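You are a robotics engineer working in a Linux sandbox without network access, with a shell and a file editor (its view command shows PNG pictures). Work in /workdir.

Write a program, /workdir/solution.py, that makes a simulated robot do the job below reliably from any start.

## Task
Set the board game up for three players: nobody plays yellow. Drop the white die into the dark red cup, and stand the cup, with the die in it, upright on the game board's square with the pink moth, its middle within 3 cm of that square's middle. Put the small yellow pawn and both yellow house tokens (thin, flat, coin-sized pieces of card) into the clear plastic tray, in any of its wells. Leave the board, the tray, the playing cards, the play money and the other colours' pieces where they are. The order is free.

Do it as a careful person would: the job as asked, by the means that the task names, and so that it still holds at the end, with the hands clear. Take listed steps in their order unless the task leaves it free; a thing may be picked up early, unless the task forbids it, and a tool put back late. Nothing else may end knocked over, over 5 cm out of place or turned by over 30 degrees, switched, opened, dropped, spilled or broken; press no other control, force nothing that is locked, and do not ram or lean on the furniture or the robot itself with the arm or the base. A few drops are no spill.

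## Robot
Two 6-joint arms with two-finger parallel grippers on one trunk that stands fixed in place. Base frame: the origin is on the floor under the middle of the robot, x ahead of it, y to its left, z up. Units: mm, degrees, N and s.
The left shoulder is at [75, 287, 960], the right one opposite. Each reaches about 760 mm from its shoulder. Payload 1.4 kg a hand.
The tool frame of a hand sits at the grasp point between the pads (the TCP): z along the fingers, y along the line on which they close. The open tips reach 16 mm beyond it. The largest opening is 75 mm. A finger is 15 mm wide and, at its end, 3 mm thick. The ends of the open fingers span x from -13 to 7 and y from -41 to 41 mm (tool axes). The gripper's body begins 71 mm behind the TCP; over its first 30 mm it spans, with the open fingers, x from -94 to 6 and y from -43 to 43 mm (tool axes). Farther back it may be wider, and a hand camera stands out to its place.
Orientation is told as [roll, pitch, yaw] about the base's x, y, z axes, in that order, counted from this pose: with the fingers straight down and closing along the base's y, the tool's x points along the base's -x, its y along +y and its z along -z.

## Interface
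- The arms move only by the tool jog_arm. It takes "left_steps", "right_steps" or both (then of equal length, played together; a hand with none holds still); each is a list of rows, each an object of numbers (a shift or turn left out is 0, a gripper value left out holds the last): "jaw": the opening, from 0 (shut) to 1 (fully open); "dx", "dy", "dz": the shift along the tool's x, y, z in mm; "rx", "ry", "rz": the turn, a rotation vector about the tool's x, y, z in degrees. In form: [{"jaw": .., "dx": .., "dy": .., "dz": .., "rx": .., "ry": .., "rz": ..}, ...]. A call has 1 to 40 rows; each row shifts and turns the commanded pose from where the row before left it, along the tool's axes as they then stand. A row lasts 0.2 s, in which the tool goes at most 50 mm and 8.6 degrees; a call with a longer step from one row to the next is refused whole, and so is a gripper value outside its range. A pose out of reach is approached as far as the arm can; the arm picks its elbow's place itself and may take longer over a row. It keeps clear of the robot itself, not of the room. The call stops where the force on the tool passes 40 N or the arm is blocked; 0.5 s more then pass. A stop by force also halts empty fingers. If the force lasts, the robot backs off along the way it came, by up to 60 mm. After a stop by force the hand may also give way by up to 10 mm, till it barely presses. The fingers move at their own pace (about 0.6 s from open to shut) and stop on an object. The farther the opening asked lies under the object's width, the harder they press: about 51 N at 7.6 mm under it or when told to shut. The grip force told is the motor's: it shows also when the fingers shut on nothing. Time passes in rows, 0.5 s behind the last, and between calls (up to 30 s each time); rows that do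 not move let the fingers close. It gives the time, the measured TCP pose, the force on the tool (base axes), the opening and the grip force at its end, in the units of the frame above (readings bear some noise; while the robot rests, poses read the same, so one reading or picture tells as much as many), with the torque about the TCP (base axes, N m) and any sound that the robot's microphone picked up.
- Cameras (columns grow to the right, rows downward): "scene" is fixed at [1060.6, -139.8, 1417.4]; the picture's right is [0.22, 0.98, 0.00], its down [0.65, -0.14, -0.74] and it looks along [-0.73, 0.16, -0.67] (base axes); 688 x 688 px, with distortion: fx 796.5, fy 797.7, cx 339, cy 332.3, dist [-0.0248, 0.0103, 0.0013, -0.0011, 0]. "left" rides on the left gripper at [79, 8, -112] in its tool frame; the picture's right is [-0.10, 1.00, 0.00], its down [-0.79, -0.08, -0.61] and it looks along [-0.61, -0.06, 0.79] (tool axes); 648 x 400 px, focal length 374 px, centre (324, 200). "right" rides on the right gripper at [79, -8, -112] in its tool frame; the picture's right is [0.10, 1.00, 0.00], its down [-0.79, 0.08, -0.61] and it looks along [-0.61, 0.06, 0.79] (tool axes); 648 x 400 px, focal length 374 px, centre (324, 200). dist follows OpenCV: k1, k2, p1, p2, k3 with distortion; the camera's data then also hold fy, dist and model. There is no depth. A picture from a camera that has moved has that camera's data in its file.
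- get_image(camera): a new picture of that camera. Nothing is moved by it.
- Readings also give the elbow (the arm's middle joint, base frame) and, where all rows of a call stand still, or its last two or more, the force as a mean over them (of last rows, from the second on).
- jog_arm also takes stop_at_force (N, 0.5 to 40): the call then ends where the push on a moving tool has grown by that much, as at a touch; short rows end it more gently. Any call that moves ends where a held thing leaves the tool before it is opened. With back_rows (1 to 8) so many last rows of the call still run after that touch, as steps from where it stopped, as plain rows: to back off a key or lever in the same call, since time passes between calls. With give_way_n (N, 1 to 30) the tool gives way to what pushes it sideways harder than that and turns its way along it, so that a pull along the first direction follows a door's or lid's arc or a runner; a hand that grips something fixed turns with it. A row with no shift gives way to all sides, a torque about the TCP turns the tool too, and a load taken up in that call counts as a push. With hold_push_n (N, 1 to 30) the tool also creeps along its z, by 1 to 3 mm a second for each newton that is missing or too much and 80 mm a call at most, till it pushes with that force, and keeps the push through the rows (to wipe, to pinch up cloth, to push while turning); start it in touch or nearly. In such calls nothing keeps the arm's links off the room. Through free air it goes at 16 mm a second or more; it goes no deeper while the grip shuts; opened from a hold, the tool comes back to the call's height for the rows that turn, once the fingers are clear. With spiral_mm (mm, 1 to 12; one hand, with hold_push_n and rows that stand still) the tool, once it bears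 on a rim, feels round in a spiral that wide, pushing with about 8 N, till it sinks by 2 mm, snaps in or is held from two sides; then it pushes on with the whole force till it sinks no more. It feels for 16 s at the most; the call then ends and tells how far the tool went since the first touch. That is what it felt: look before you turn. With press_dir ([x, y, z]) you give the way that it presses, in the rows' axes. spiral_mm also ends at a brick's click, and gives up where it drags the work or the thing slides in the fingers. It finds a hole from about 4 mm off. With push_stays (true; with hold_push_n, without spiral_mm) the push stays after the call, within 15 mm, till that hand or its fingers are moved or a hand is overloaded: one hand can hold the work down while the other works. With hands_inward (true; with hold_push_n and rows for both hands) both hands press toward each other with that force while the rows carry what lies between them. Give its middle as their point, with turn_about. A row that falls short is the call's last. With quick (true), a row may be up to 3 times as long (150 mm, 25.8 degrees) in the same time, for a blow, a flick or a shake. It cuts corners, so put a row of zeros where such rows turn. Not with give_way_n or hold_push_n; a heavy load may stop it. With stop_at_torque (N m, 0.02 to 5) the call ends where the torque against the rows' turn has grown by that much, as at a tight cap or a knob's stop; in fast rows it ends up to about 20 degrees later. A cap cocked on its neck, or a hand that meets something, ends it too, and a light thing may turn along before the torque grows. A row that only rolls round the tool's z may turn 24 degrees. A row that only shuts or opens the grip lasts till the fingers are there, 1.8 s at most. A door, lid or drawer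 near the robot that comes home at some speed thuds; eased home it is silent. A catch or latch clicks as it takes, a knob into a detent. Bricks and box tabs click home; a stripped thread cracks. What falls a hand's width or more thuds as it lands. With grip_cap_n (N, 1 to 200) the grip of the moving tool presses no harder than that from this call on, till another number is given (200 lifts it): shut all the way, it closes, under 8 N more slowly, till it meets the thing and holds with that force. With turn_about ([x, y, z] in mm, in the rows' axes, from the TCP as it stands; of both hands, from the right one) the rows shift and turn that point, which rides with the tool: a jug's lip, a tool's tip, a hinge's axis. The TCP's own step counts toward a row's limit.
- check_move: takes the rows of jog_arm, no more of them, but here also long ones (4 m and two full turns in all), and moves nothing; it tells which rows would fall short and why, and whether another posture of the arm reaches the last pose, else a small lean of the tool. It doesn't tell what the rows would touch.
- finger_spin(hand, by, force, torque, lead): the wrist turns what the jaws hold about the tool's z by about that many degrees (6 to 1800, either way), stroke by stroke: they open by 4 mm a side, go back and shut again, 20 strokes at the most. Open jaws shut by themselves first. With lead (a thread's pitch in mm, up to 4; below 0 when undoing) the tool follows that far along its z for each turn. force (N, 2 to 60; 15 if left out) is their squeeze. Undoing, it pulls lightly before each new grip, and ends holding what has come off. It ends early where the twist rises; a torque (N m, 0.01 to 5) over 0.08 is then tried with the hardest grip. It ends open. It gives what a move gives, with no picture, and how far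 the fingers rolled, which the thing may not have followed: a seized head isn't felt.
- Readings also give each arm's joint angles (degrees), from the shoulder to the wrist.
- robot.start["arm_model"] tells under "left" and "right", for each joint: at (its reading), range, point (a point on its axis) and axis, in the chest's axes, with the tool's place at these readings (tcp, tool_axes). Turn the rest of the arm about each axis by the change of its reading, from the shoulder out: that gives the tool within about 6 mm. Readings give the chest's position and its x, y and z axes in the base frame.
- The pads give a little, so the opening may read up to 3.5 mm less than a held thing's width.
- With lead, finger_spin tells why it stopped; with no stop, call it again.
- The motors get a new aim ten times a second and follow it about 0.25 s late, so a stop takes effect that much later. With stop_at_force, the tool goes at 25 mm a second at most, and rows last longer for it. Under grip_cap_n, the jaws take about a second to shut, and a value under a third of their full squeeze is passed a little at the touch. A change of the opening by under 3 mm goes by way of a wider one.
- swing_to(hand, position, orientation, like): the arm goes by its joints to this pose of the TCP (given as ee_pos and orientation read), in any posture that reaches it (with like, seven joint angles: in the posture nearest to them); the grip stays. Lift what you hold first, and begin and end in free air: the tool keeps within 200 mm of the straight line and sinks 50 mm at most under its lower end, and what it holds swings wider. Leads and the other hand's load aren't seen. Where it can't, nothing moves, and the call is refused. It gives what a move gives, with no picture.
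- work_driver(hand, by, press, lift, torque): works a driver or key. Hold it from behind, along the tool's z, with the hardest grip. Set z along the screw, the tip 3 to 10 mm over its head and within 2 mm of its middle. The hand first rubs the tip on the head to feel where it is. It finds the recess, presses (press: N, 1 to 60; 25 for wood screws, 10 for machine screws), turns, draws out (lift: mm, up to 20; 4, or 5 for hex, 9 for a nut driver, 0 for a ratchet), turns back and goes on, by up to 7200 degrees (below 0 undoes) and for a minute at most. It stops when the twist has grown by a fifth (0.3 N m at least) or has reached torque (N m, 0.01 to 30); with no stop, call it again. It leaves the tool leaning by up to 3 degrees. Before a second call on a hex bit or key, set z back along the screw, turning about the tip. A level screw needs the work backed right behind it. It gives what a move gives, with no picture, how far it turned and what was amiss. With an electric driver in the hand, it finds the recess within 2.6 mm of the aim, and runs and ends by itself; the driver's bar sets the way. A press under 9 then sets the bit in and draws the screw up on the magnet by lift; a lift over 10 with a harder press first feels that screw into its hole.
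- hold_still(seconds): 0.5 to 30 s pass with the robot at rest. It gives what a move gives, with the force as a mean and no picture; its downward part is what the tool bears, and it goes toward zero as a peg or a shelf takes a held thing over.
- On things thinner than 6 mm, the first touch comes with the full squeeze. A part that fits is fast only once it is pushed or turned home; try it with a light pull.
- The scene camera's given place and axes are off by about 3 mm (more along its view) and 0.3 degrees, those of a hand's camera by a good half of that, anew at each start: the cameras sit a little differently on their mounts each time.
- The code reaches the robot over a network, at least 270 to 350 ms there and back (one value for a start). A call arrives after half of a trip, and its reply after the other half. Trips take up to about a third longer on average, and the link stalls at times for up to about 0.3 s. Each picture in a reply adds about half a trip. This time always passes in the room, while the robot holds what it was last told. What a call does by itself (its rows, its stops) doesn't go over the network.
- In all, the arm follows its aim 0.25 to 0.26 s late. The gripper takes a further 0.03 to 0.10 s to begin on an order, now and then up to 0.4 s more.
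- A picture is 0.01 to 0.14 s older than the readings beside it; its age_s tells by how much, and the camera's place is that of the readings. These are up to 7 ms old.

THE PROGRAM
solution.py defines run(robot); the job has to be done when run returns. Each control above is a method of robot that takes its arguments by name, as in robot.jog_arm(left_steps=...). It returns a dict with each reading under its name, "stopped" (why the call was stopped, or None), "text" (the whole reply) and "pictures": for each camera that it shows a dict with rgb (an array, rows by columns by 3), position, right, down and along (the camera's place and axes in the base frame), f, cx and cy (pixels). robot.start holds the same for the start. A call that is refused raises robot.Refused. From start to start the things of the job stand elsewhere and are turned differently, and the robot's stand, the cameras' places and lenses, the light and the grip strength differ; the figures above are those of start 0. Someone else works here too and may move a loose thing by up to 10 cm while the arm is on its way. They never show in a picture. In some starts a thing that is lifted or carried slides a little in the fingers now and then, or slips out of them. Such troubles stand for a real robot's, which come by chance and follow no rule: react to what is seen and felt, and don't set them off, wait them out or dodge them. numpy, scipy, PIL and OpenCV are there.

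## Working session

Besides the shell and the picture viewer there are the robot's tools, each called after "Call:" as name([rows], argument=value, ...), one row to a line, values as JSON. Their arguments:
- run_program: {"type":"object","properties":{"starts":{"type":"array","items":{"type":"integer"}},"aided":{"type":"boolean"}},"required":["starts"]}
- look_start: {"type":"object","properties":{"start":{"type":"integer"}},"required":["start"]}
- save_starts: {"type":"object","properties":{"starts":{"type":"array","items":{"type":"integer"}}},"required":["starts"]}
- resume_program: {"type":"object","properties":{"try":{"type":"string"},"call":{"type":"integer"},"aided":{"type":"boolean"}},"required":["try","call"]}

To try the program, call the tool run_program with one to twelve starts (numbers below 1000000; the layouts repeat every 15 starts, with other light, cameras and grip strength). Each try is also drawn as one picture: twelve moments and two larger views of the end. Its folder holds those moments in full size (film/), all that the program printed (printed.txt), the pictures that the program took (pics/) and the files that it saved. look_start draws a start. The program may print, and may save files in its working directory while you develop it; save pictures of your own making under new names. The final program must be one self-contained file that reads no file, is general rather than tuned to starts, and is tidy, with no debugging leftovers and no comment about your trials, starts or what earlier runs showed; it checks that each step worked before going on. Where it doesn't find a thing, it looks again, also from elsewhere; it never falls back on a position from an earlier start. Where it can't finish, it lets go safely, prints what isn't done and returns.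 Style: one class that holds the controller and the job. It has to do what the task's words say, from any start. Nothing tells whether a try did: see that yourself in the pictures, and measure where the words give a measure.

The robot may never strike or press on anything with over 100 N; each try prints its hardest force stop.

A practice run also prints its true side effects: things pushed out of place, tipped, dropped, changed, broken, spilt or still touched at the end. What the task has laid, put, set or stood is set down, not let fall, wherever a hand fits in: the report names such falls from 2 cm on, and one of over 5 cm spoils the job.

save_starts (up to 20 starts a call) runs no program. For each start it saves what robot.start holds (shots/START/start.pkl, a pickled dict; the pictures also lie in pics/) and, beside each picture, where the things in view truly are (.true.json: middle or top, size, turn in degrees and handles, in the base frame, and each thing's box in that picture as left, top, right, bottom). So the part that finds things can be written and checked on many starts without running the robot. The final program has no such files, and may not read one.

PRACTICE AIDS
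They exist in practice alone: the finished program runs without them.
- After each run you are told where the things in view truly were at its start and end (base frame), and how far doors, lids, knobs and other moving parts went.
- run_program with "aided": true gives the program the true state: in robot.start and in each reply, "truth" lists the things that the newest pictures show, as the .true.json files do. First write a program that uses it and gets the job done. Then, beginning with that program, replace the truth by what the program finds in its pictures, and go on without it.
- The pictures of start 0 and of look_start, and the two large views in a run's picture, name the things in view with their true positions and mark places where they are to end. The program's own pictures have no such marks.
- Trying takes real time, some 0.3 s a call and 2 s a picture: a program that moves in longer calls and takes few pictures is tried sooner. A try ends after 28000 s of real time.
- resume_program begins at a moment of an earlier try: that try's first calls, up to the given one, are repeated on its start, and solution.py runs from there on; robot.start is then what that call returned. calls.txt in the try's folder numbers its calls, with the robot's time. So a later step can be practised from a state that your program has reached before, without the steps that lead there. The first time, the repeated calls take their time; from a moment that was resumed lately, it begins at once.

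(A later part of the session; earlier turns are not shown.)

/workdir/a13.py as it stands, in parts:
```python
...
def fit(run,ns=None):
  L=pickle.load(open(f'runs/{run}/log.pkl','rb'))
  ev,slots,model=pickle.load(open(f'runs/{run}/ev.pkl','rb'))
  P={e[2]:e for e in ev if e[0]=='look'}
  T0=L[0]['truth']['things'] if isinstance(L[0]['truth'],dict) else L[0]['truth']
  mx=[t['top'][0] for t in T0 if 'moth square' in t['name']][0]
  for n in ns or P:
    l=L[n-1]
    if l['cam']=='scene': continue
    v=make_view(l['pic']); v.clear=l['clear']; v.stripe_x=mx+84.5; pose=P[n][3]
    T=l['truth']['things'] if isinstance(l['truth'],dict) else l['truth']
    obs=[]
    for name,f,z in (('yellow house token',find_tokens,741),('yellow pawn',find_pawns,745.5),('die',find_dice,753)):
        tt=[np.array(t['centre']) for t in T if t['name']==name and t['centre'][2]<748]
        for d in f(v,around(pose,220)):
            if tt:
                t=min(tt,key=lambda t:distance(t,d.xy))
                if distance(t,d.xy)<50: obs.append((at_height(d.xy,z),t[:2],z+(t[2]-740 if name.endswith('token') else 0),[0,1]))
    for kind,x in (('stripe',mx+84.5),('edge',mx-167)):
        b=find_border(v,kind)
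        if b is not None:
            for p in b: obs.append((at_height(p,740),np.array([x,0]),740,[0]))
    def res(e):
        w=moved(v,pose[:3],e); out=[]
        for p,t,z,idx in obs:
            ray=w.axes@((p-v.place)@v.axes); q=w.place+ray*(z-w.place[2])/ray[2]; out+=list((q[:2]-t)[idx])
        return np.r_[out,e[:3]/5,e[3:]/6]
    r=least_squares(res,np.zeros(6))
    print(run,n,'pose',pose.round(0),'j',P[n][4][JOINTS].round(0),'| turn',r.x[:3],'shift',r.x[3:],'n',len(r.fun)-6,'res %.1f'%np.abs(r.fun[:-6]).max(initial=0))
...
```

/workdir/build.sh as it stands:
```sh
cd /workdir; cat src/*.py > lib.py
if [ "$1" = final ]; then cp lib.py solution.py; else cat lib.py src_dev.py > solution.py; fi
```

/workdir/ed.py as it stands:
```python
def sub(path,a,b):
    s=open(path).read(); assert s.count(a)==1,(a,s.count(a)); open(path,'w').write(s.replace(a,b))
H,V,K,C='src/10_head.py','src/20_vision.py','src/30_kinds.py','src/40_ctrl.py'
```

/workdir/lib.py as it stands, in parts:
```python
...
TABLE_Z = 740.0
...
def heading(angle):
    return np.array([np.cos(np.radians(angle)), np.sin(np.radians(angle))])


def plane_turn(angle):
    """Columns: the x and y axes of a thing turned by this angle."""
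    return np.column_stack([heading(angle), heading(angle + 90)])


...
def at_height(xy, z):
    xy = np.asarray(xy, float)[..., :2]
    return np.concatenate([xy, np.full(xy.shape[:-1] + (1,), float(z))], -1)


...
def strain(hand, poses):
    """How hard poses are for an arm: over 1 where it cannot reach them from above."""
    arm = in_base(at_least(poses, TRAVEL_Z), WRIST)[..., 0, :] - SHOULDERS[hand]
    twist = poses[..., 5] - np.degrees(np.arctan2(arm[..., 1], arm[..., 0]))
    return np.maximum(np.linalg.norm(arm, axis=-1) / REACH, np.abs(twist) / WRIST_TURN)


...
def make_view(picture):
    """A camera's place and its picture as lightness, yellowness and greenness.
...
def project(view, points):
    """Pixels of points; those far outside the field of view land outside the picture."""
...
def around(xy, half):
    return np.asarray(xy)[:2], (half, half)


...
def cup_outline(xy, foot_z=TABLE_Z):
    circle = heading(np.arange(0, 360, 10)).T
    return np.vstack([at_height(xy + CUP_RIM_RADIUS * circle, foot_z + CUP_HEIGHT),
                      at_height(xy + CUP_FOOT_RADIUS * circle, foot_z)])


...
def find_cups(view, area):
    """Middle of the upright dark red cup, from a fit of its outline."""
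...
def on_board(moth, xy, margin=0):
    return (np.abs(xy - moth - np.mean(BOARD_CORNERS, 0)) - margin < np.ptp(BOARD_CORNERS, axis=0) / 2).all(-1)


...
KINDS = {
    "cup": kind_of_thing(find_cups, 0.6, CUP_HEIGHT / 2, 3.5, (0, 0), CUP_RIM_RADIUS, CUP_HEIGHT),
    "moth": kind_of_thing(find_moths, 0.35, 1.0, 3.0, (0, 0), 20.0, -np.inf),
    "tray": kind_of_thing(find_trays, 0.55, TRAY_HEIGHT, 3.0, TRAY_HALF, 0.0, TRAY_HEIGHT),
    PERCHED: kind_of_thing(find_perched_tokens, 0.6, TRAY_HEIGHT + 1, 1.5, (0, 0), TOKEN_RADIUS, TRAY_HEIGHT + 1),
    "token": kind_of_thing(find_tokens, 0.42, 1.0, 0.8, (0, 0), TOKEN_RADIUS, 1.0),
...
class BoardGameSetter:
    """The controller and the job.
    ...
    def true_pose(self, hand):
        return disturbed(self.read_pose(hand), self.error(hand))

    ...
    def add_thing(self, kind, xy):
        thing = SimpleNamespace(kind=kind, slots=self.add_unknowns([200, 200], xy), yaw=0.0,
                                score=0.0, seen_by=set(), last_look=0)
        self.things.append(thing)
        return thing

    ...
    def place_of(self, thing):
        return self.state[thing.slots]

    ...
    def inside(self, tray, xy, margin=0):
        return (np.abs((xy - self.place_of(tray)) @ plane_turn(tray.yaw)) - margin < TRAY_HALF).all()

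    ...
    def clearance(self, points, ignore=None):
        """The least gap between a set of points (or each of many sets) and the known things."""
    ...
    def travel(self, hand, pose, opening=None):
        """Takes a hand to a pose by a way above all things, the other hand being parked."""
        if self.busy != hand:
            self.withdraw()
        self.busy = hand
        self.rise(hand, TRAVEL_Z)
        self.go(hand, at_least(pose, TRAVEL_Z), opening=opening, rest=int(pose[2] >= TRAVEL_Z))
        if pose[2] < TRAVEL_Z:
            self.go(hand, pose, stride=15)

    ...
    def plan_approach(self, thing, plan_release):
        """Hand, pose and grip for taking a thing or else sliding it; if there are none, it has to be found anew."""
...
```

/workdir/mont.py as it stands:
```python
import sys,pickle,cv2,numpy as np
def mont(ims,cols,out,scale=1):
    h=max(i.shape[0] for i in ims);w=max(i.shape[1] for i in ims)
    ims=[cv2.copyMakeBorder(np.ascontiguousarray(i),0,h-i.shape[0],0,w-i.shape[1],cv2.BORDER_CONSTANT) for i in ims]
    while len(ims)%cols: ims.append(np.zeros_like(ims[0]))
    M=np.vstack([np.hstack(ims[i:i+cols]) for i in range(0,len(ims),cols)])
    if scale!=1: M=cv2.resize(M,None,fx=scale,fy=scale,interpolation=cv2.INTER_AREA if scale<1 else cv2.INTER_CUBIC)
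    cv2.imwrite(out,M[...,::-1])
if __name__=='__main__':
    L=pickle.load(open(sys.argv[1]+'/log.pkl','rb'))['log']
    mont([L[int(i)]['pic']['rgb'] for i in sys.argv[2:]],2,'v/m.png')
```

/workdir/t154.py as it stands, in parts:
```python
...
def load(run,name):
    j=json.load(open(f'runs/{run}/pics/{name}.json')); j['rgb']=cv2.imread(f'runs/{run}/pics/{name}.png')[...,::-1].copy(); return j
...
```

Call:
run_program(starts=[4,19,8,0,1,34,10,5], aided=true)

```text
start 4: the program ran to its end; ended at 108 s after 50 calls; force stops 0; side effects: none; picture: runs/044_start4/film.png
truly, at the start (base frame, mm): die middle [449.0, 37.0, 746.0], turned -177.0 degrees; dice cup middle [476.0, -171.0, 778.0], turned -174.0 degrees; pink moth square top [595.0, -219.0, 741.0], turned -90.0 degrees; yellow pawn middle [475.0, 53.0, 745.0], turned -90.0 degrees; clear game tray middle [672.0, 171.0, 753.0], turned 134.0 degrees; yellow house token middle [488.0, 227.0, 740.0], turned 43.0 degrees; yellow house token middle [453.0, 185.0, 740.0], turned -43.0 degrees; yellow-backed purple crab card middle [493.0, -249.0, 740.0]; yellow-backed sand crab card middle [497.0, -249.0, 742.0]; yellow-backed golden moth card middle [500.0, -247.0, 744.0]; yellow-backed night moth card middle [499.0, -247.0, 743.0]; yellow-backed turtle card middle [495.0, -251.0, 741.0]; yellow-backed silver whale card middle [503.0, -247.0, 746.0]; yellow-backed red crane card middle [502.0, -248.0, 745.0]; yellow-backed speckled hen card middle [501.0, -250.0, 744.0]; yellow-backed starfish card middle [506.0, -253.0, 742.0]
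truly, at the end (base frame, mm): die middle [584.0, -223.0, 751.0], turned 20.0 degrees; dice cup middle [595.0, -222.0, 778.0], turned 178.0 degrees; pink moth square top [595.0, -219.0, 741.0], turned -90.0 degrees; yellow pawn middle [475.0, 53.0, 745.0], turned -90.0 degrees; clear game tray middle [672.0, 171.0, 753.0], turned 134.0 degrees; yellow house token middle [488.0, 227.0, 740.0], turned 43.0 degrees; yellow house token middle [453.0, 185.0, 740.0], turned -43.0 degrees; blue-backed golden carp card middle [504.0, -352.0, 746.0]; blue-backed squid card middle [500.0, -357.0, 741.0]; blue-backed blue whale card middle [502.0, -343.0, 741.0]; yellow-backed purple crab card middle [493.0, -249.0, 740.0]; yellow-backed turtle card middle [495.0, -251.0, 741.0]; blue-backed yellow fish card middle [503.0, -359.0, 742.0]; blue-backed green snail card middle [505.0, -342.0, 742.0]; blue-backed golden pheasant card middle [507.0, -353.0, 745.0]; blue-backed green carp card middle [507.0, -348.0, 745.0]
The game view shows die: False
The game view shows die: False

start 19: the program ran to its end; ended at 132 s after 59 calls; force stops 0; side effects: none; picture: runs/044_start19/film.png
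truly, at the start (base frame, mm): die middle [449.0, 37.0, 746.0], turned -177.0 degrees; dice cup middle [476.0, -171.0, 778.0], turned -174.0 degrees; pink moth square top [595.0, -219.0, 741.0], turned -90.0 degrees; yellow pawn middle [475.0, 53.0, 745.0], turned -90.0 degrees; clear game tray middle [672.0, 171.0, 753.0], turned 134.0 degrees; yellow house token middle [488.0, 227.0, 740.0], turned 43.0 degrees; yellow house token middle [453.0, 185.0, 740.0], turned -43.0 degrees; yellow-backed purple crab card middle [493.0, -249.0, 740.0]; yellow-backed golden moth card middle [500.0, -247.0, 744.0]; yellow-backed sand crab card middle [497.0, -249.0, 742.0]; yellow-backed night moth card middle [499.0, -247.0, 743.0]; yellow-backed turtle card middle [495.0, -251.0, 741.0]; yellow-backed silver whale card middle [503.0, -247.0, 746.0]; yellow-backed white egret card middle [503.0, -247.0, 745.0]; yellow-backed red crane card middle [502.0, -248.0, 745.0]; yellow-backed speckled hen card middle [501.0, -250.0, 744.0]
truly, at the end (base frame, mm): die middle [591.0, -216.0, 751.0], turned -179.0 degrees; dice cup middle [594.0, -216.0, 778.0], turned -170.0 degrees; pink moth square top [595.0, -219.0, 741.0], turned -90.0 degrees; yellow pawn middle [475.0, 53.0, 745.0], turned -90.0 degrees; clear game tray middle [672.0, 171.0, 753.0], turned 134.0 degrees; yellow house token middle [488.0, 227.0, 740.0], turned 43.0 degrees; yellow house token middle [453.0, 185.0, 740.0], turned -43.0 degrees; blue-backed golden carp card middle [504.0, -352.0, 746.0]; blue-backed squid card middle [500.0, -357.0, 741.0]; blue-backed blue whale card middle [502.0, -343.0, 741.0]; yellow-backed purple crab card middle [493.0, -249.0, 740.0]; yellow-backed turtle card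 middle [495.0, -251.0, 741.0]; blue-backed yellow fish card middle [503.0, -359.0, 742.0]; blue-backed green snail card middle [505.0, -342.0, 742.0]; blue-backed golden pheasant card middle [507.0, -353.0, 745.0]; yellow-backed sand crab card middle [497.0, -249.0, 742.0]
Setback: no die is in sight.
The game view shows die: False
The game view shows die: False

start 8: the program ran to its end; ended at 121 s after 54 calls; force stops 0; side effects: none; picture: runs/044_start8/film.png
truly, at the start (base frame, mm): die middle [398.0, 15.0, 746.0], turned 83.0 degrees; dice cup middle [417.0, -80.0, 778.0], turned 65.0 degrees; pink moth square top [545.0, -169.0, 741.0], turned -90.0 degrees; yellow pawn middle [425.0, 103.0, 745.0], turned -90.0 degrees; clear game tray middle [619.0, 164.0, 753.0], turned -19.0 degrees; yellow house token middle [426.0, 334.0, 740.0], turned -93.0 degrees; yellow house token middle [503.0, 399.0, 740.0], turned 13.0 degrees; yellow-backed golden moth card middle [450.0, -197.0, 744.0]; yellow-backed purple crab card middle [443.0, -199.0, 740.0]; yellow-backed silver whale card middle [453.0, -197.0, 746.0]; yellow-backed night moth card middle [449.0, -197.0, 743.0]; yellow-backed sand crab card middle [447.0, -199.0, 742.0]; yellow-backed red crane card middle [452.0, -198.0, 745.0]; yellow-backed turtle card middle [445.0, -201.0, 741.0]; yellow-backed speckled hen card middle [451.0, -200.0, 744.0]; yellow-backed starfish card middle [456.0, -203.0, 742.0]
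truly, at the end (base frame, mm): die middle [534.0, -176.0, 751.0], turned 88.0 degrees; dice cup middle [533.0, -173.0, 778.0], turned 66.0 degrees; pink moth square top [545.0, -169.0, 741.0], turned -90.0 degrees; yellow pawn middle [425.0, 103.0, 745.0], turned -90.0 degrees; clear game tray middle [619.0, 164.0, 753.0], turned -19.0 degrees; yellow house token middle [426.0, 334.0, 740.0], turned -93.0 degrees; yellow house token middle [503.0, 399.0, 740.0], turned 13.0 degrees; blue-backed golden carp card middle [454.0, -302.0, 746.0]; blue-backed pink moth card middle [449.0, -297.0, 740.0]; blue-backed blue whale card middle [452.0, -293.0, 741.0]; blue-backed golden pheasant card middle [457.0, -303.0, 745.0]; blue-backed green carp card middle [457.0, -298.0, 745.0]; blue-backed brown snail card middle [457.0, -306.0, 744.0]; blue-backed green snail card middle [455.0, -292.0, 742.0]; blue-backed grey heron card middle [457.0, -294.0, 744.0]; yellow-backed turtle card middle [445.0, -201.0, 741.0]
The game view shows die: True
The game view shows die: True
The game view shows die: True

start 0: the program ran to its end; ended at 117 s after 53 calls; force stops 0; side effects: none; picture: runs/044_start0/film.png
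truly, at the start (base frame, mm): die middle [458.0, -23.0, 746.0], turned -150.0 degrees; dice cup middle [424.0, -136.0, 778.0], turned 129.0 degrees; pink moth square top [545.0, -219.0, 741.0], turned -90.0 degrees; yellow pawn middle [425.0, 53.0, 745.0], turned -90.0 degrees; clear game tray middle [594.0, 152.0, 753.0], turned 90.0 degrees; yellow house token middle [427.0, 121.0, 740.0], turned -105.0 degrees; yellow house token middle [408.0, 164.0, 740.0], turned 20.0 degrees; yellow-backed golden moth card middle [450.0, -247.0, 744.0]; yellow-backed silver whale card middle [453.0, -247.0, 746.0]; yellow-backed night moth card middle [449.0, -247.0, 743.0]; yellow-backed white egret card middle [453.0, -247.0, 745.0]; yellow-backed sand crab card middle [447.0, -249.0, 742.0]; yellow-backed purple crab card middle [443.0, -249.0, 740.0]; yellow-backed red crane card middle [452.0, -248.0, 745.0]; yellow-backed turtle card middle [445.0, -251.0, 741.0]; yellow-backed speckled hen card middle [451.0, -250.0, 744.0]
truly, at the end (base frame, mm): die middle [539.0, -219.0, 751.0], turned -165.0 degrees; dice cup middle [541.0, -224.0, 778.0], turned 134.0 degrees; pink moth square top [545.0, -219.0, 741.0], turned -90.0 degrees; yellow pawn middle [425.0, 53.0, 745.0], turned -90.0 degrees; clear game tray middle [594.0, 152.0, 753.0], turned 90.0 degrees; yellow house token middle [427.0, 121.0, 740.0], turned -105.0 degrees; yellow house token middle [408.0, 164.0, 740.0], turned 20.0 degrees; blue-backed pink moth card middle [449.0, -347.0, 740.0]; blue-backed golden carp card middle [454.0, -352.0, 746.0]; blue-backed blue whale card middle [452.0, -343.0, 741.0]; blue-backed squid card middle [450.0, -357.0, 741.0]; yellow-backed purple crab card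 middle [443.0, -249.0, 740.0]; yellow-backed turtle card middle [445.0, -251.0, 741.0]; blue-backed golden pheasant card middle [457.0, -353.0, 745.0]; blue-backed green snail card middle [455.0, -342.0, 742.0]; blue-backed green carp card middle [457.0, -348.0, 745.0]
The game view shows die: True
The game view shows die: True
The game view shows die: True

start 1: the program ran to its end; ended at 73 s after 34 calls; force stops 0; side effects: none; picture: runs/044_start1/film.png
truly, at the start (base frame, mm): die middle [457.0, 16.0, 746.0], turned 163.0 degrees; dice cup middle [468.0, -107.0, 778.0], turned 98.0 degrees; pink moth square top [545.0, -219.0, 741.0], turned -90.0 degrees; yellow pawn middle [425.0, 53.0, 745.0], turned -90.0 degrees; clear game tray middle [612.0, 191.0, 753.0], turned 126.0 degrees; yellow house token middle [407.0, 153.0, 740.0], turned 81.0 degrees; yellow house token middle [412.0, 309.0, 740.0], turned 82.0 degrees; yellow-backed silver whale card middle [453.0, -247.0, 746.0]; yellow-backed golden moth card middle [450.0, -247.0, 744.0]; yellow-backed white egret card middle [453.0, -247.0, 745.0]; yellow-backed night moth card middle [449.0, -247.0, 743.0]; yellow-backed sand crab card middle [447.0, -249.0, 742.0]; yellow-backed red crane card middle [452.0, -248.0, 745.0]; yellow-backed purple crab card middle [443.0, -249.0, 740.0]; yellow-backed turtle card middle [445.0, -251.0, 741.0]; yellow-backed speckled hen card middle [451.0, -250.0, 744.0]
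truly, at the end (base frame, mm): die middle [467.0, -110.0, 750.0], turned 131.0 degrees; dice cup middle [467.0, -108.0, 778.0], turned 97.0 degrees; pink moth square top [545.0, -219.0, 741.0], turned -90.0 degrees; yellow pawn middle [425.0, 53.0, 745.0], turned -90.0 degrees; clear game tray middle [612.0, 191.0, 753.0], turned 126.0 degrees; yellow house token middle [407.0, 153.0, 740.0], turned 81.0 degrees; yellow house token middle [412.0, 309.0, 740.0], turned 82.0 degrees; blue-backed pink moth card middle [449.0, -347.0, 740.0]; blue-backed golden carp card middle [454.0, -352.0, 746.0]; blue-backed blue whale card middle [452.0, -343.0, 741.0]; blue-backed squid card middle [450.0, -357.0, 741.0]; yellow-backed purple crab card middle [443.0, -249.0, 740.0]; blue-backed golden pheasant card middle [457.0, -353.0, 745.0]; yellow-backed turtle card middle [445.0, -251.0, 741.0]; blue-backed green snail card middle [455.0, -342.0, 742.0]; blue-backed green carp card middle [457.0, -348.0, 745.0]
The game view shows die: True
The game view shows die: True
The game view shows die: True

start 34: the program ran to its end; ended at 89 s after 37 calls; force stops 0; side effects: none; picture: runs/044_start34/film.png
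truly, at the start (base frame, mm): die middle [449.0, 37.0, 746.0], turned -177.0 degrees; dice cup middle [476.0, -171.0, 778.0], turned -174.0 degrees; pink moth square top [595.0, -219.0, 741.0], turned -90.0 degrees; yellow pawn middle [475.0, 53.0, 745.0], turned -90.0 degrees; clear game tray middle [672.0, 171.0, 753.0], turned 134.0 degrees; yellow house token middle [488.0, 227.0, 740.0], turned 43.0 degrees; yellow house token middle [453.0, 185.0, 740.0], turned -43.0 degrees; yellow-backed purple crab card middle [493.0, -249.0, 740.0]; yellow-backed golden moth card middle [500.0, -247.0, 744.0]; yellow-backed sand crab card middle [497.0, -249.0, 742.0]; yellow-backed night moth card middle [499.0, -247.0, 743.0]; yellow-backed silver whale card middle [503.0, -247.0, 746.0]; yellow-backed turtle card middle [495.0, -251.0, 741.0]; yellow-backed white egret card middle [503.0, -247.0, 745.0]; yellow-backed red crane card middle [502.0, -248.0, 745.0]; yellow-backed speckled hen card middle [501.0, -250.0, 744.0]
truly, at the end (base frame, mm): die middle [475.0, -159.0, 750.0], turned 34.0 degrees; dice cup middle [475.0, -172.0, 778.0], turned -175.0 degrees; pink moth square top [595.0, -219.0, 741.0], turned -90.0 degrees; yellow pawn middle [475.0, 53.0, 745.0], turned -90.0 degrees; clear game tray middle [672.0, 171.0, 753.0], turned 134.0 degrees; yellow house token middle [488.0, 227.0, 740.0], turned 43.0 degrees; yellow house token middle [453.0, 185.0, 740.0], turned -43.0 degrees; blue-backed golden carp card middle [504.0, -352.0, 746.0]; yellow-backed purple crab card middle [493.0, -249.0, 740.0]; blue-backed blue whale card middle [502.0, -343.0, 741.0]; yellow-backed turtle card middle [495.0, -251.0, 741.0]; blue-backed green snail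 card middle [505.0, -342.0, 742.0]; yellow-backed sand crab card middle [497.0, -249.0, 742.0]; blue-backed yellow fish card middle [503.0, -359.0, 742.0]; blue-backed golden pheasant card middle [507.0, -353.0, 745.0]; blue-backed green carp card middle [507.0, -348.0, 745.0]
Setback: no hand can take the die to its place.
The game view shows die: True
The game view shows die: True
The game view shows die: False

start 10: the program ran to its end; ended at 97 s after 39 calls; force stops 0; side effects: none; picture: runs/044_start10/film.png
truly, at the start (base frame, mm): die middle [431.0, 24.0, 746.0], turned 47.0 degrees; dice cup middle [432.0, -68.0, 778.0], turned 123.0 degrees; pink moth square top [545.0, -169.0, 741.0], turned -90.0 degrees; yellow pawn middle [425.0, 103.0, 745.0], turned -90.0 degrees; clear game tray middle [601.0, 94.0, 753.0], turned 4.0 degrees; yellow house token middle [410.0, 147.0, 740.0], turned 94.0 degrees; yellow house token middle [457.0, 400.0, 740.0], turned -156.0 degrees; yellow-backed golden moth card middle [450.0, -197.0, 744.0]; yellow-backed purple crab card middle [443.0, -199.0, 740.0]; yellow-backed night moth card middle [449.0, -197.0, 743.0]; yellow-backed silver whale card middle [453.0, -197.0, 746.0]; yellow-backed sand crab card middle [447.0, -199.0, 742.0]; yellow-backed red crane card middle [452.0, -198.0, 745.0]; yellow-backed turtle card middle [445.0, -201.0, 741.0]; yellow-backed speckled hen card middle [451.0, -200.0, 744.0]; yellow-backed starfish card middle [456.0, -203.0, 742.0]
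truly, at the end (base frame, mm): die middle [425.0, -65.0, 750.0], turned -23.0 degrees; dice cup middle [432.0, -68.0, 778.0], turned 123.0 degrees; pink moth square top [545.0, -169.0, 741.0], turned -90.0 degrees; yellow pawn middle [425.0, 103.0, 745.0], turned -90.0 degrees; clear game tray middle [601.0, 94.0, 753.0], turned 4.0 degrees; yellow house token middle [410.0, 147.0, 740.0], turned 94.0 degrees; yellow house token middle [457.0, 400.0, 740.0], turned -156.0 degrees; blue-backed golden carp card middle [454.0, -302.0, 746.0]; blue-backed squid card middle [450.0, -307.0, 741.0]; blue-backed pink moth card middle [449.0, -297.0, 740.0]; blue-backed yellow fish card middle [453.0, -309.0, 742.0]; blue-backed golden pheasant card middle [457.0, -303.0, 745.0]; blue-backed blue whale card middle [452.0, -293.0, 741.0]; blue-backed red beetle card middle [455.0, -307.0, 743.0]; blue-backed brown snail card middle [457.0, -306.0, 744.0]; blue-backed green carp card middle [457.0, -298.0, 745.0]
The game view shows die: True
The game view shows die: False
The game view shows die: True

start 5: the program ran to its end; ended at 82 s after 39 calls; force stops 0; side effects: none; picture: runs/044_start5/film.png
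truly, at the start (base frame, mm): die middle [338.0, -24.0, 746.0], turned -115.0 degrees; dice cup middle [400.0, -83.0, 778.0], turned 178.0 degrees; pink moth square top [495.0, -218.0, 741.0], turned -90.0 degrees; yellow pawn middle [375.0, 53.0, 745.0], turned -90.0 degrees; clear game tray middle [564.0, 93.0, 753.0], turned -12.0 degrees; yellow house token middle [375.0, 190.0, 740.0], turned -105.0 degrees; yellow house token middle [411.0, 344.0, 740.0], turned -18.0 degrees; yellow-backed silver whale card middle [403.0, -246.0, 746.0]; yellow-backed golden moth card middle [401.0, -247.0, 744.0]; yellow-backed night moth card middle [400.0, -247.0, 743.0]; yellow-backed red crane card middle [403.0, -248.0, 745.0]; yellow-backed sand crab card middle [398.0, -249.0, 742.0]; yellow-backed purple crab card middle [394.0, -249.0, 740.0]; yellow-backed turtle card middle [396.0, -251.0, 741.0]; yellow-backed speckled hen card middle [402.0, -250.0, 744.0]; yellow-backed starfish card middle [407.0, -253.0, 742.0]
truly, at the end (base frame, mm): die middle [398.0, -83.0, 750.0], turned -120.0 degrees; dice cup middle [400.0, -83.0, 778.0], turned 178.0 degrees; pink moth square top [495.0, -218.0, 741.0], turned -90.0 degrees; yellow pawn middle [375.0, 53.0, 745.0], turned -90.0 degrees; clear game tray middle [564.0, 93.0, 753.0], turned -12.0 degrees; yellow house token middle [375.0, 190.0, 740.0], turned -105.0 degrees; yellow house token middle [411.0, 344.0, 740.0], turned -18.0 degrees; blue-backed golden carp card middle [405.0, -352.0, 746.0]; blue-backed pink moth card middle [400.0, -347.0, 740.0]; blue-backed blue whale card middle [403.0, -343.0, 741.0]; blue-backed squid card middle [401.0, -357.0, 741.0]; blue-backed golden pheasant card middle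 [407.0, -353.0, 745.0]; blue-backed green carp card middle [408.0, -348.0, 745.0]; blue-backed green snail card middle [406.0, -342.0, 742.0]; blue-backed grey heron card middle [408.0, -344.0, 744.0]; blue-backed yellow fish card middle [404.0, -359.0, 742.0]
The game view shows die: True
The game view shows die: True
The game view shows die: True
```

```bash
cd /workdir && cat > t157.py <<'E'
import pickle,cv2,numpy as np,sys
from lib import *
from mont import mont
ims=[]
for run,k in (('044_start4',2),('044_start19',2),('044_start34',1),('044_start10',2)):
    L=pickle.load(open(f'runs/{run}/log.pkl','rb'))
    for e in (L[-k:] if run!='044_start10' else L[-2:-1]):
        v=make_view(e['pic']); v.place,v.axes,v.clear=e['place'],e['axes'],e['clear']
        xy=[p for k_,p in e['things'] if k_=='cup'][0]
        c=find_cups(v,around(xy,120)); print(run,xy.round(),c)
        im=e['pic']['rgb'].copy(); im=(255*(im/255.)**.75).astype(np.uint8); im[v.clear==0]//=2
        for q in c:
            for p in project(v,cup_outline(q.xy)): cv2.circle(im,tuple(p.astype(int)),1,(0,255,0),-1)
        cv2.putText(im,run,(5,25),0,.8,(255,255,0),2); ims.append(im)
mont(ims,3,'v/m.png',0.8)
E
python t157.py; grep -E "^== |^\[|peek|Setback|die\[" runs/044_start19/dev.txt runs/044_start34/dev.txt | cut -c1-260
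```

```text
044_start4 [ 595. -224.] [namespace(xy=array([ 594.95825756, -224.18159908]), yaw=0.0, score=np.float64(0.9110374713229671))]
044_start4 [ 595. -224.] [namespace(xy=array([ 597.89565188, -224.09590107]), yaw=0.0, score=np.float64(0.9281444661171585))]
044_start19 [ 592. -217.] [namespace(xy=array([ 590.18621606, -215.49415986]), yaw=0.0, score=np.float64(0.9508196721311475))]
044_start19 [ 592. -217.] [namespace(xy=array([ 590.41579548, -215.60966096]), yaw=0.0, score=np.float64(0.9535303677842654))]
044_start34 [ 473. -173.] [namespace(xy=array([ 472.35249271, -175.46569943]), yaw=0.0, score=np.float64(0.9358696464608716))]
044_start10 [431. -78.] [namespace(xy=array([433.5725907 , -60.99048404]), yaw=0.0, score=np.float64(0.8792303493449781))]
runs/044_start19/dev.txt:[1 scene t=3.2] 
runs/044_start19/dev.txt:     cup[ 475. -171.] s0.92 e[-1.  -0.2] | moth[ 594. -218.] s0.63 e[-0.8  0.9] | tray[670. 176.]135 s0.82 e[-1.8  5.1] | token[486. 229.] s0.45 e[-1.8  2. ] | pawn[474.  54.]90 s0.82 e[-1.2  1.5] | die[448.  38.]85 s0.80 e[-1.2  1.2] 
runs/044_start19/dev.txt:== pick cup
runs/044_start19/dev.txt:[2 right t=13.6] [ 416. -174.  879.    0.  -24.   -0.]
runs/044_start19/dev.txt:[3 right t=19.5] [ 470. -169.  857.   -0.  -25.   -0.]
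runs/044_start19/dev.txt:[4 scene t=34.7] 
runs/044_start19/dev.txt:[5 scene t=51.6] 
runs/044_start19/dev.txt:     moth[ 594. -218.] s1.00 e[-0.9  1.1] | tray[670. 176.]135 s0.82 e[-1.9  5.2] | token[486. 229.] s0.46 e[-1.9  2.1] | pawn[474.  55.]90 s0.82 e[-1.5  1.7] | die[448.  38.]85 s0.80 e[-1.3  1.2] | upended token[459. 174.]0 s1.00 e[  
runs/044_start19/dev.txt:== pick die
runs/044_start19/dev.txt:[6 right t=62.0] [347.  43. 878.   2. -31.  -6.]
runs/044_start19/dev.txt:     pawn[469.  55.]92 s0.87 e[-6.5  2.4] | die[443.  39.]0 s0.80 e[-5.5  2.1] | token[445. 186.] s0.98 e[-7.6  0.7]   unseen: ['moth', 'tray', 'token', 'upended token', 'cup'] 2.4s
runs/044_start19/dev.txt:[7 right t=68.5] [437.  40. 798.   0. -33.  -0.]
runs/044_start19/dev.txt:Setback: no die is in sight.
runs/044_start19/dev.txt:[8 scene t=77.3] 
runs/044_start19/dev.txt:     moth[ 586. -219.] s1.00 e[-9.1 -0.1] | tray[661. 176.]134 s0.84 e[-11.2   5.3] | token[476. 229.] s0.46 e[-12.3   2.4] | pawn[465.  54.]91 s0.86 e[-10.3   1.2] | cup[ 587. -218.] s0.94 e[-7.6 -0.9] | die[437.  38.]85 s0.79 e[-11.8
runs/044_start19/dev.txt:== pick die
runs/044_start19/dev.txt:[9 right t=86.2] [373.  44. 883.   0. -18.  -5.]
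runs/044_start19/dev.txt:     token[480. 228.] s0.98 e[-8.3  1.2] | pawn[468.  55.]91 s0.85 e[-7.1  2. ] | token[446. 187.] s1.07 e[-7.   1.7] | die[442.  39.]0 s0.84 e[-6.6  1.7]   unseen: ['moth', 'tray', 'cup'] 2.7s
runs/044_start19/dev.txt:[10 right t=92.9] [439.  41. 799.   1. -19.  -1.]
runs/044_start19/dev.txt:     token[449. 186.] s1.25 e[-4.2  0.7] | die[445.  38.]0 s0.79 e[-3.9  0.9]   unseen: ['moth', 'tray', 'token', 'pawn', 'cup'] 2.2s
runs/044_start19/dev.txt:[11 right t=113.2] [ 587. -219.  853.    0.  -18.   -1.]
runs/044_start19/dev.txt:[12 right t=125.8] [ 586. -218.  871.    3.  -14.   -8.]
runs/044_start19/dev.txt:[13 right t=127.5] [ 585. -218.  870.    2.  -14.   -8.]
runs/044_start19/dev.txt:  peek False
runs/044_start34/dev.txt:[1 scene t=3.0] 
runs/044_start34/dev.txt:     cup[ 472. -165.] s0.96 e[-4.1  6.2] | moth[ 592. -212.] s0.60 e[-3.4  7.1] | tray[674. 174.]134 s0.83 e[2.4 2.9] | token[488. 233.] s0.62 e[0.2 6.2] | token[453. 191.] s0.58 e[-0.2  6.2] | pawn[474.  60.]88 s0.78 e[-1.2  6.6] | di
runs/044_start34/dev.txt:== pick die
runs/044_start34/dev.txt:Setback: no hand can take the die to its place.
runs/044_start34/dev.txt:[2 scene t=3.0] 
runs/044_start34/dev.txt:[3 left t=18.5] [399.  11. 931.  -0.  -0.   0.]
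runs/044_start34/dev.txt:     cup[ 473. -173.] s0.93 e[-3.2 -1.8] | token[487. 227.] s1.10 e[-1.4 -0.5] | token[451. 184.] s1.10 e[-1.7 -0.6] | pawn[473.  52.]91 s0.88 e[-1.8 -0.7] | die[447.  36.]0 s0.88 e[-1.6 -1.4]   unseen: ['moth', 'tray'] 2.3s
runs/044_start34/dev.txt:== pick die
runs/044_start34/dev.txt:[4 right t=29.0] [345.  33. 879.   0. -32.  -0.]
runs/044_start34/dev.txt:     token[450. 185.] s0.99 e[-3.  -0.1] | pawn[472.  53.]90 s0.84 e[-3.1 -0. ] | die[447.  36.]0 s0.83 e[-2.5 -0.8]   unseen: ['cup', 'moth', 'tray', 'token'] 2.1s
runs/044_start34/dev.txt:[5 right t=35.6] [439.  37. 798.   0. -33.  -0.]
runs/044_start34/dev.txt:     die[448.  35.]0 s0.86 e[-1.5 -1.5]   unseen: ['cup', 'moth', 'tray', 'token', 'token', 'pawn'] 2.2s
runs/044_start34/dev.txt:[6 right t=54.3] [ 466. -172.  844.   -1.  -18.    0.]
runs/044_start34/dev.txt:[7 right t=70.4] [ 475. -182.  861.   -1.    7.  -75.]
runs/044_start34/dev.txt:[8 right t=78.4] [ 469. -163.  859.    1.    8.  104.]
runs/044_start34/dev.txt:[9 right t=83.3] [ 474. -169.  871.   -0.    7.   38.]
runs/044_start34/dev.txt:  peek False
```

View /workdir/v/m.png

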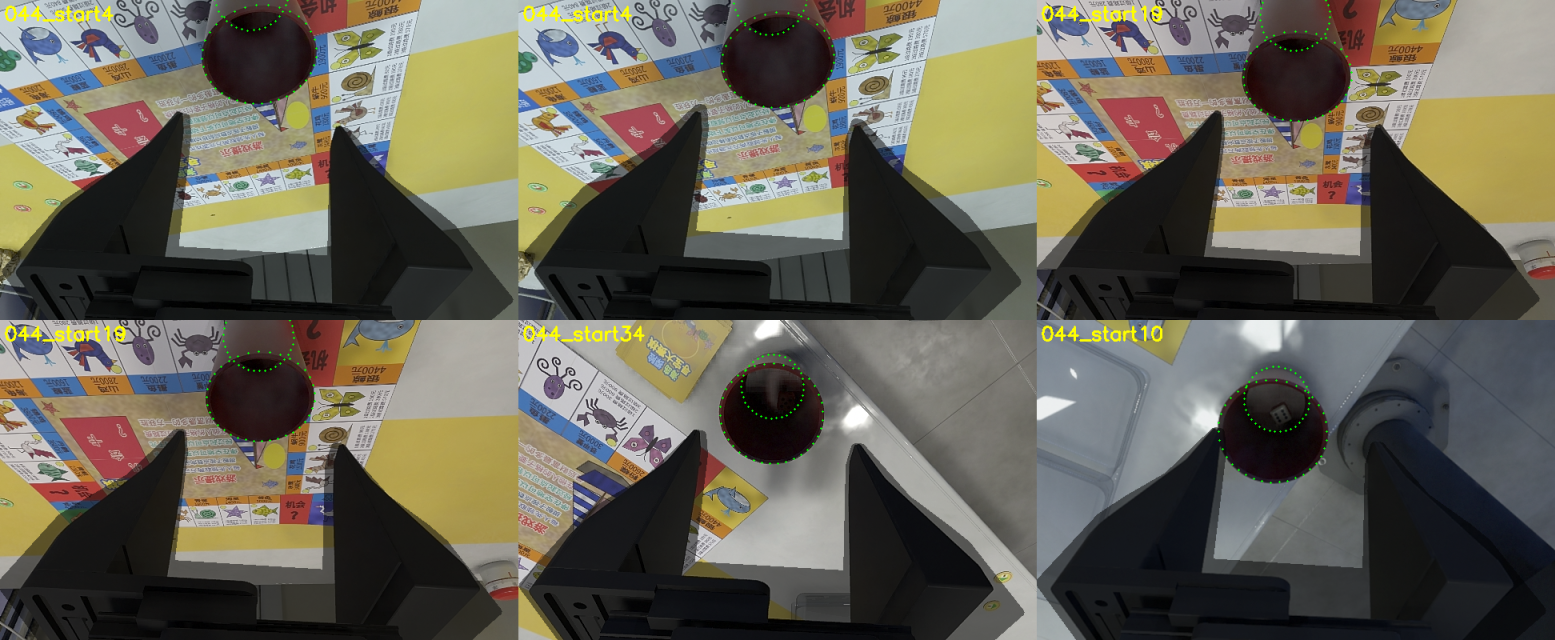

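```bash
cd /workdir && python - <<'E'
from ed import *
sub(C,'''        """Takes a hand to a pose by a way above all things, the other hand being parked."""
        if self.busy != hand:
''','''        """Takes a hand to a pose above all things: straight if that way is in reach, else from its parking place."""
        if self.busy != hand or strain(hand, np.linspace(self.true_pose(hand), pose, 8)[2:-2]).max() > 1:
''')
E
sh build.sh; cat > t158.py <<'E'
import sys,json,glob,pickle
from lib import *
np.set_printoptions(precision=0,suppress=True,linewidth=200)
class R: pass
r=R(); r.start=pickle.load(open(sorted(glob.glob('shots/*/start.pkl'))[0],'rb'))
N={'die':'die','dice cup':'cup','pink moth square':'moth','clear game tray':'tray','yellow house token':'token','yellow pawn':'pawn'}
def layout(s):
    j=json.load(open(glob.glob(f'/workdir/shots/{s}/**/*scene*.true.json',recursive=True)[0])); T=j['things'] if isinstance(j,dict) else j
    return [[N[q['name']],np.array(q.get('centre',q.get('top'))[:2],float),q.get('turn',q.get('yaw_deg',0))] for q in T if q['name'] in N]
def build(L):
    s=BoardGameSetter(r); m=[p for k,p,_ in L if k=='moth'][0]
    s.state[s.borders['edge']]=m[0]-167,0; s.state[s.borders['stripe']]=m[0]+85,0
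    for k,p,y in L: s.add_thing(k,p).yaw=y+(180 if k=='pawn' else 0)
    return s,m
def ok(s,t):
    plan={'die':s.plan_in_cup,'cup':s.plan_on_moth}.get(t.kind,s.plan_in_tray)
    things=list(s.things)
    try: s.plan_approach(t,plan); return True
    except Setback: return False
    finally: s.things=things
if __name__=='__main__':
  print(json.load(open(glob.glob('/workdir/shots/0/**/*scene*.true.json',recursive=True)[0]))['things'][0])
  rng=np.random.default_rng(0)
  for n in range(15):
    L0=layout(n); out=[]
    for i,(k,p,y) in enumerate(L0):
        if k=='moth': continue
        bad=[];cnt=0
        while cnt<12:
            L=[list(q) for q in L0]; L[i][1]=p+heading(rng.uniform(0,360))*rng.uniform(40,100); L[i][2]=y+rng.uniform(-1,1)*(5 if k=='tray' else 50)
            s,m=build(L); t=s.things[i]; xy=L[i][1]; rad={'cup':32,'tray':0}.get(k,13)
            if k=='tray':
                if any(s.inside(t,s.place_of(o),KINDS[o.kind].radius+15) for o in s.things if o is not t): continue
                C=xy+np.array([(a*94,b*132) for a in(-1,0,1) for b in(-1,0,1)])@plane_turn(t.yaw).T
                if on_board(m,C).any() or C[:,0].min()<m[0]-167: continue
            elif xy[0]<m[0]-167+rad or on_board(m,xy,rad) or s.clearance(at_height(xy,TABLE_Z)[None],t)<rad+10 or (xy[0]<m[0]-50 and xy[1]<m[1]+10+rad): continue
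            cnt+=1
            for o in s.things:
                if o.kind in('moth','tray'): continue
                if o.kind=='cup': s.things=[q for q in s.things if q.kind!='die']
                if not ok(s,o): bad.append((o.kind,xy))
                if o.kind=='cup': s.things=[q for q in s.things if q.kind!='cup']
        if bad: out.append(f'{k} moved: '+' '.join(f'{a}{b}' for a,b in bad))
    print(n,' || '.join(out),flush=True)
E
timeout 570 python t158.py
```

```text
{'name': 'die', 'centre': [458.0, -23.0, 746.0], 'size': [13.0, 13.0, 13.0], 'yaw': -150.0, 'tilt': 0, 'foot_top_z': [740.0, 753.0], 'box': [317, 405, 332, 423]}
0 
1 
2 tray moved: pawn[496. 109.]
3 pawn moved: pawn[443.  89.] pawn[444.  -2.]
4 die moved: die[499.  86.] die[506. 108.] die[484. 130.] || tray moved: pawn[737. 177.] pawn[716. 165.] pawn[749. 124.]
5 
6 cup moved: die[429. -18.]
7 
8 die moved: die[408. -24.] || cup moved: die[441. -17.]
9 die moved: die[402. -27.]
10 pawn moved: pawn[483.  95.] pawn[484. 109.]
```

```bash
cd /workdir && sed -i "s/q.get('turn',q.get('yaw_deg',0))/q['yaw']/; s/for n in range(15):/for n in map(int,sys.argv[1:]):/; /print(json.load/d; s/cnt<12/cnt<16 and (tries:=tries+1)<400/; s/bad=\[\];cnt=0/bad=[];cnt=tries=0/" t158.py && (OMP_NUM_THREADS=1 python t158.py 0 1 2 3 4 5 6 7 > a.txt & OMP_NUM_THREADS=1 python t158.py 8 9 10 11 12 13 14 > b.txt; wait); cat a.txt b.txt
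```

```text
0 pawn moved: pawn[483.  28.]
1 die moved: die[423. -72.] die[520. -58.]
2 
3 
4 die moved: die[462. 128.] || tray moved: pawn[751. 144.] pawn[729.  99.] pawn[747. 143.]
5 
6 
7 tray moved: pawn[715. 182.]
8 pawn moved: pawn[474. 110.] || tray moved: pawn[695. 118.] pawn[709. 155.]
9 cup moved: die[366. -20.]
10 tray moved: die[543. 122.]
11 die moved: die[437.  26.]
12 die moved: die[ 455. -107.] || cup moved: die[414. -89.]
13 
14 
```

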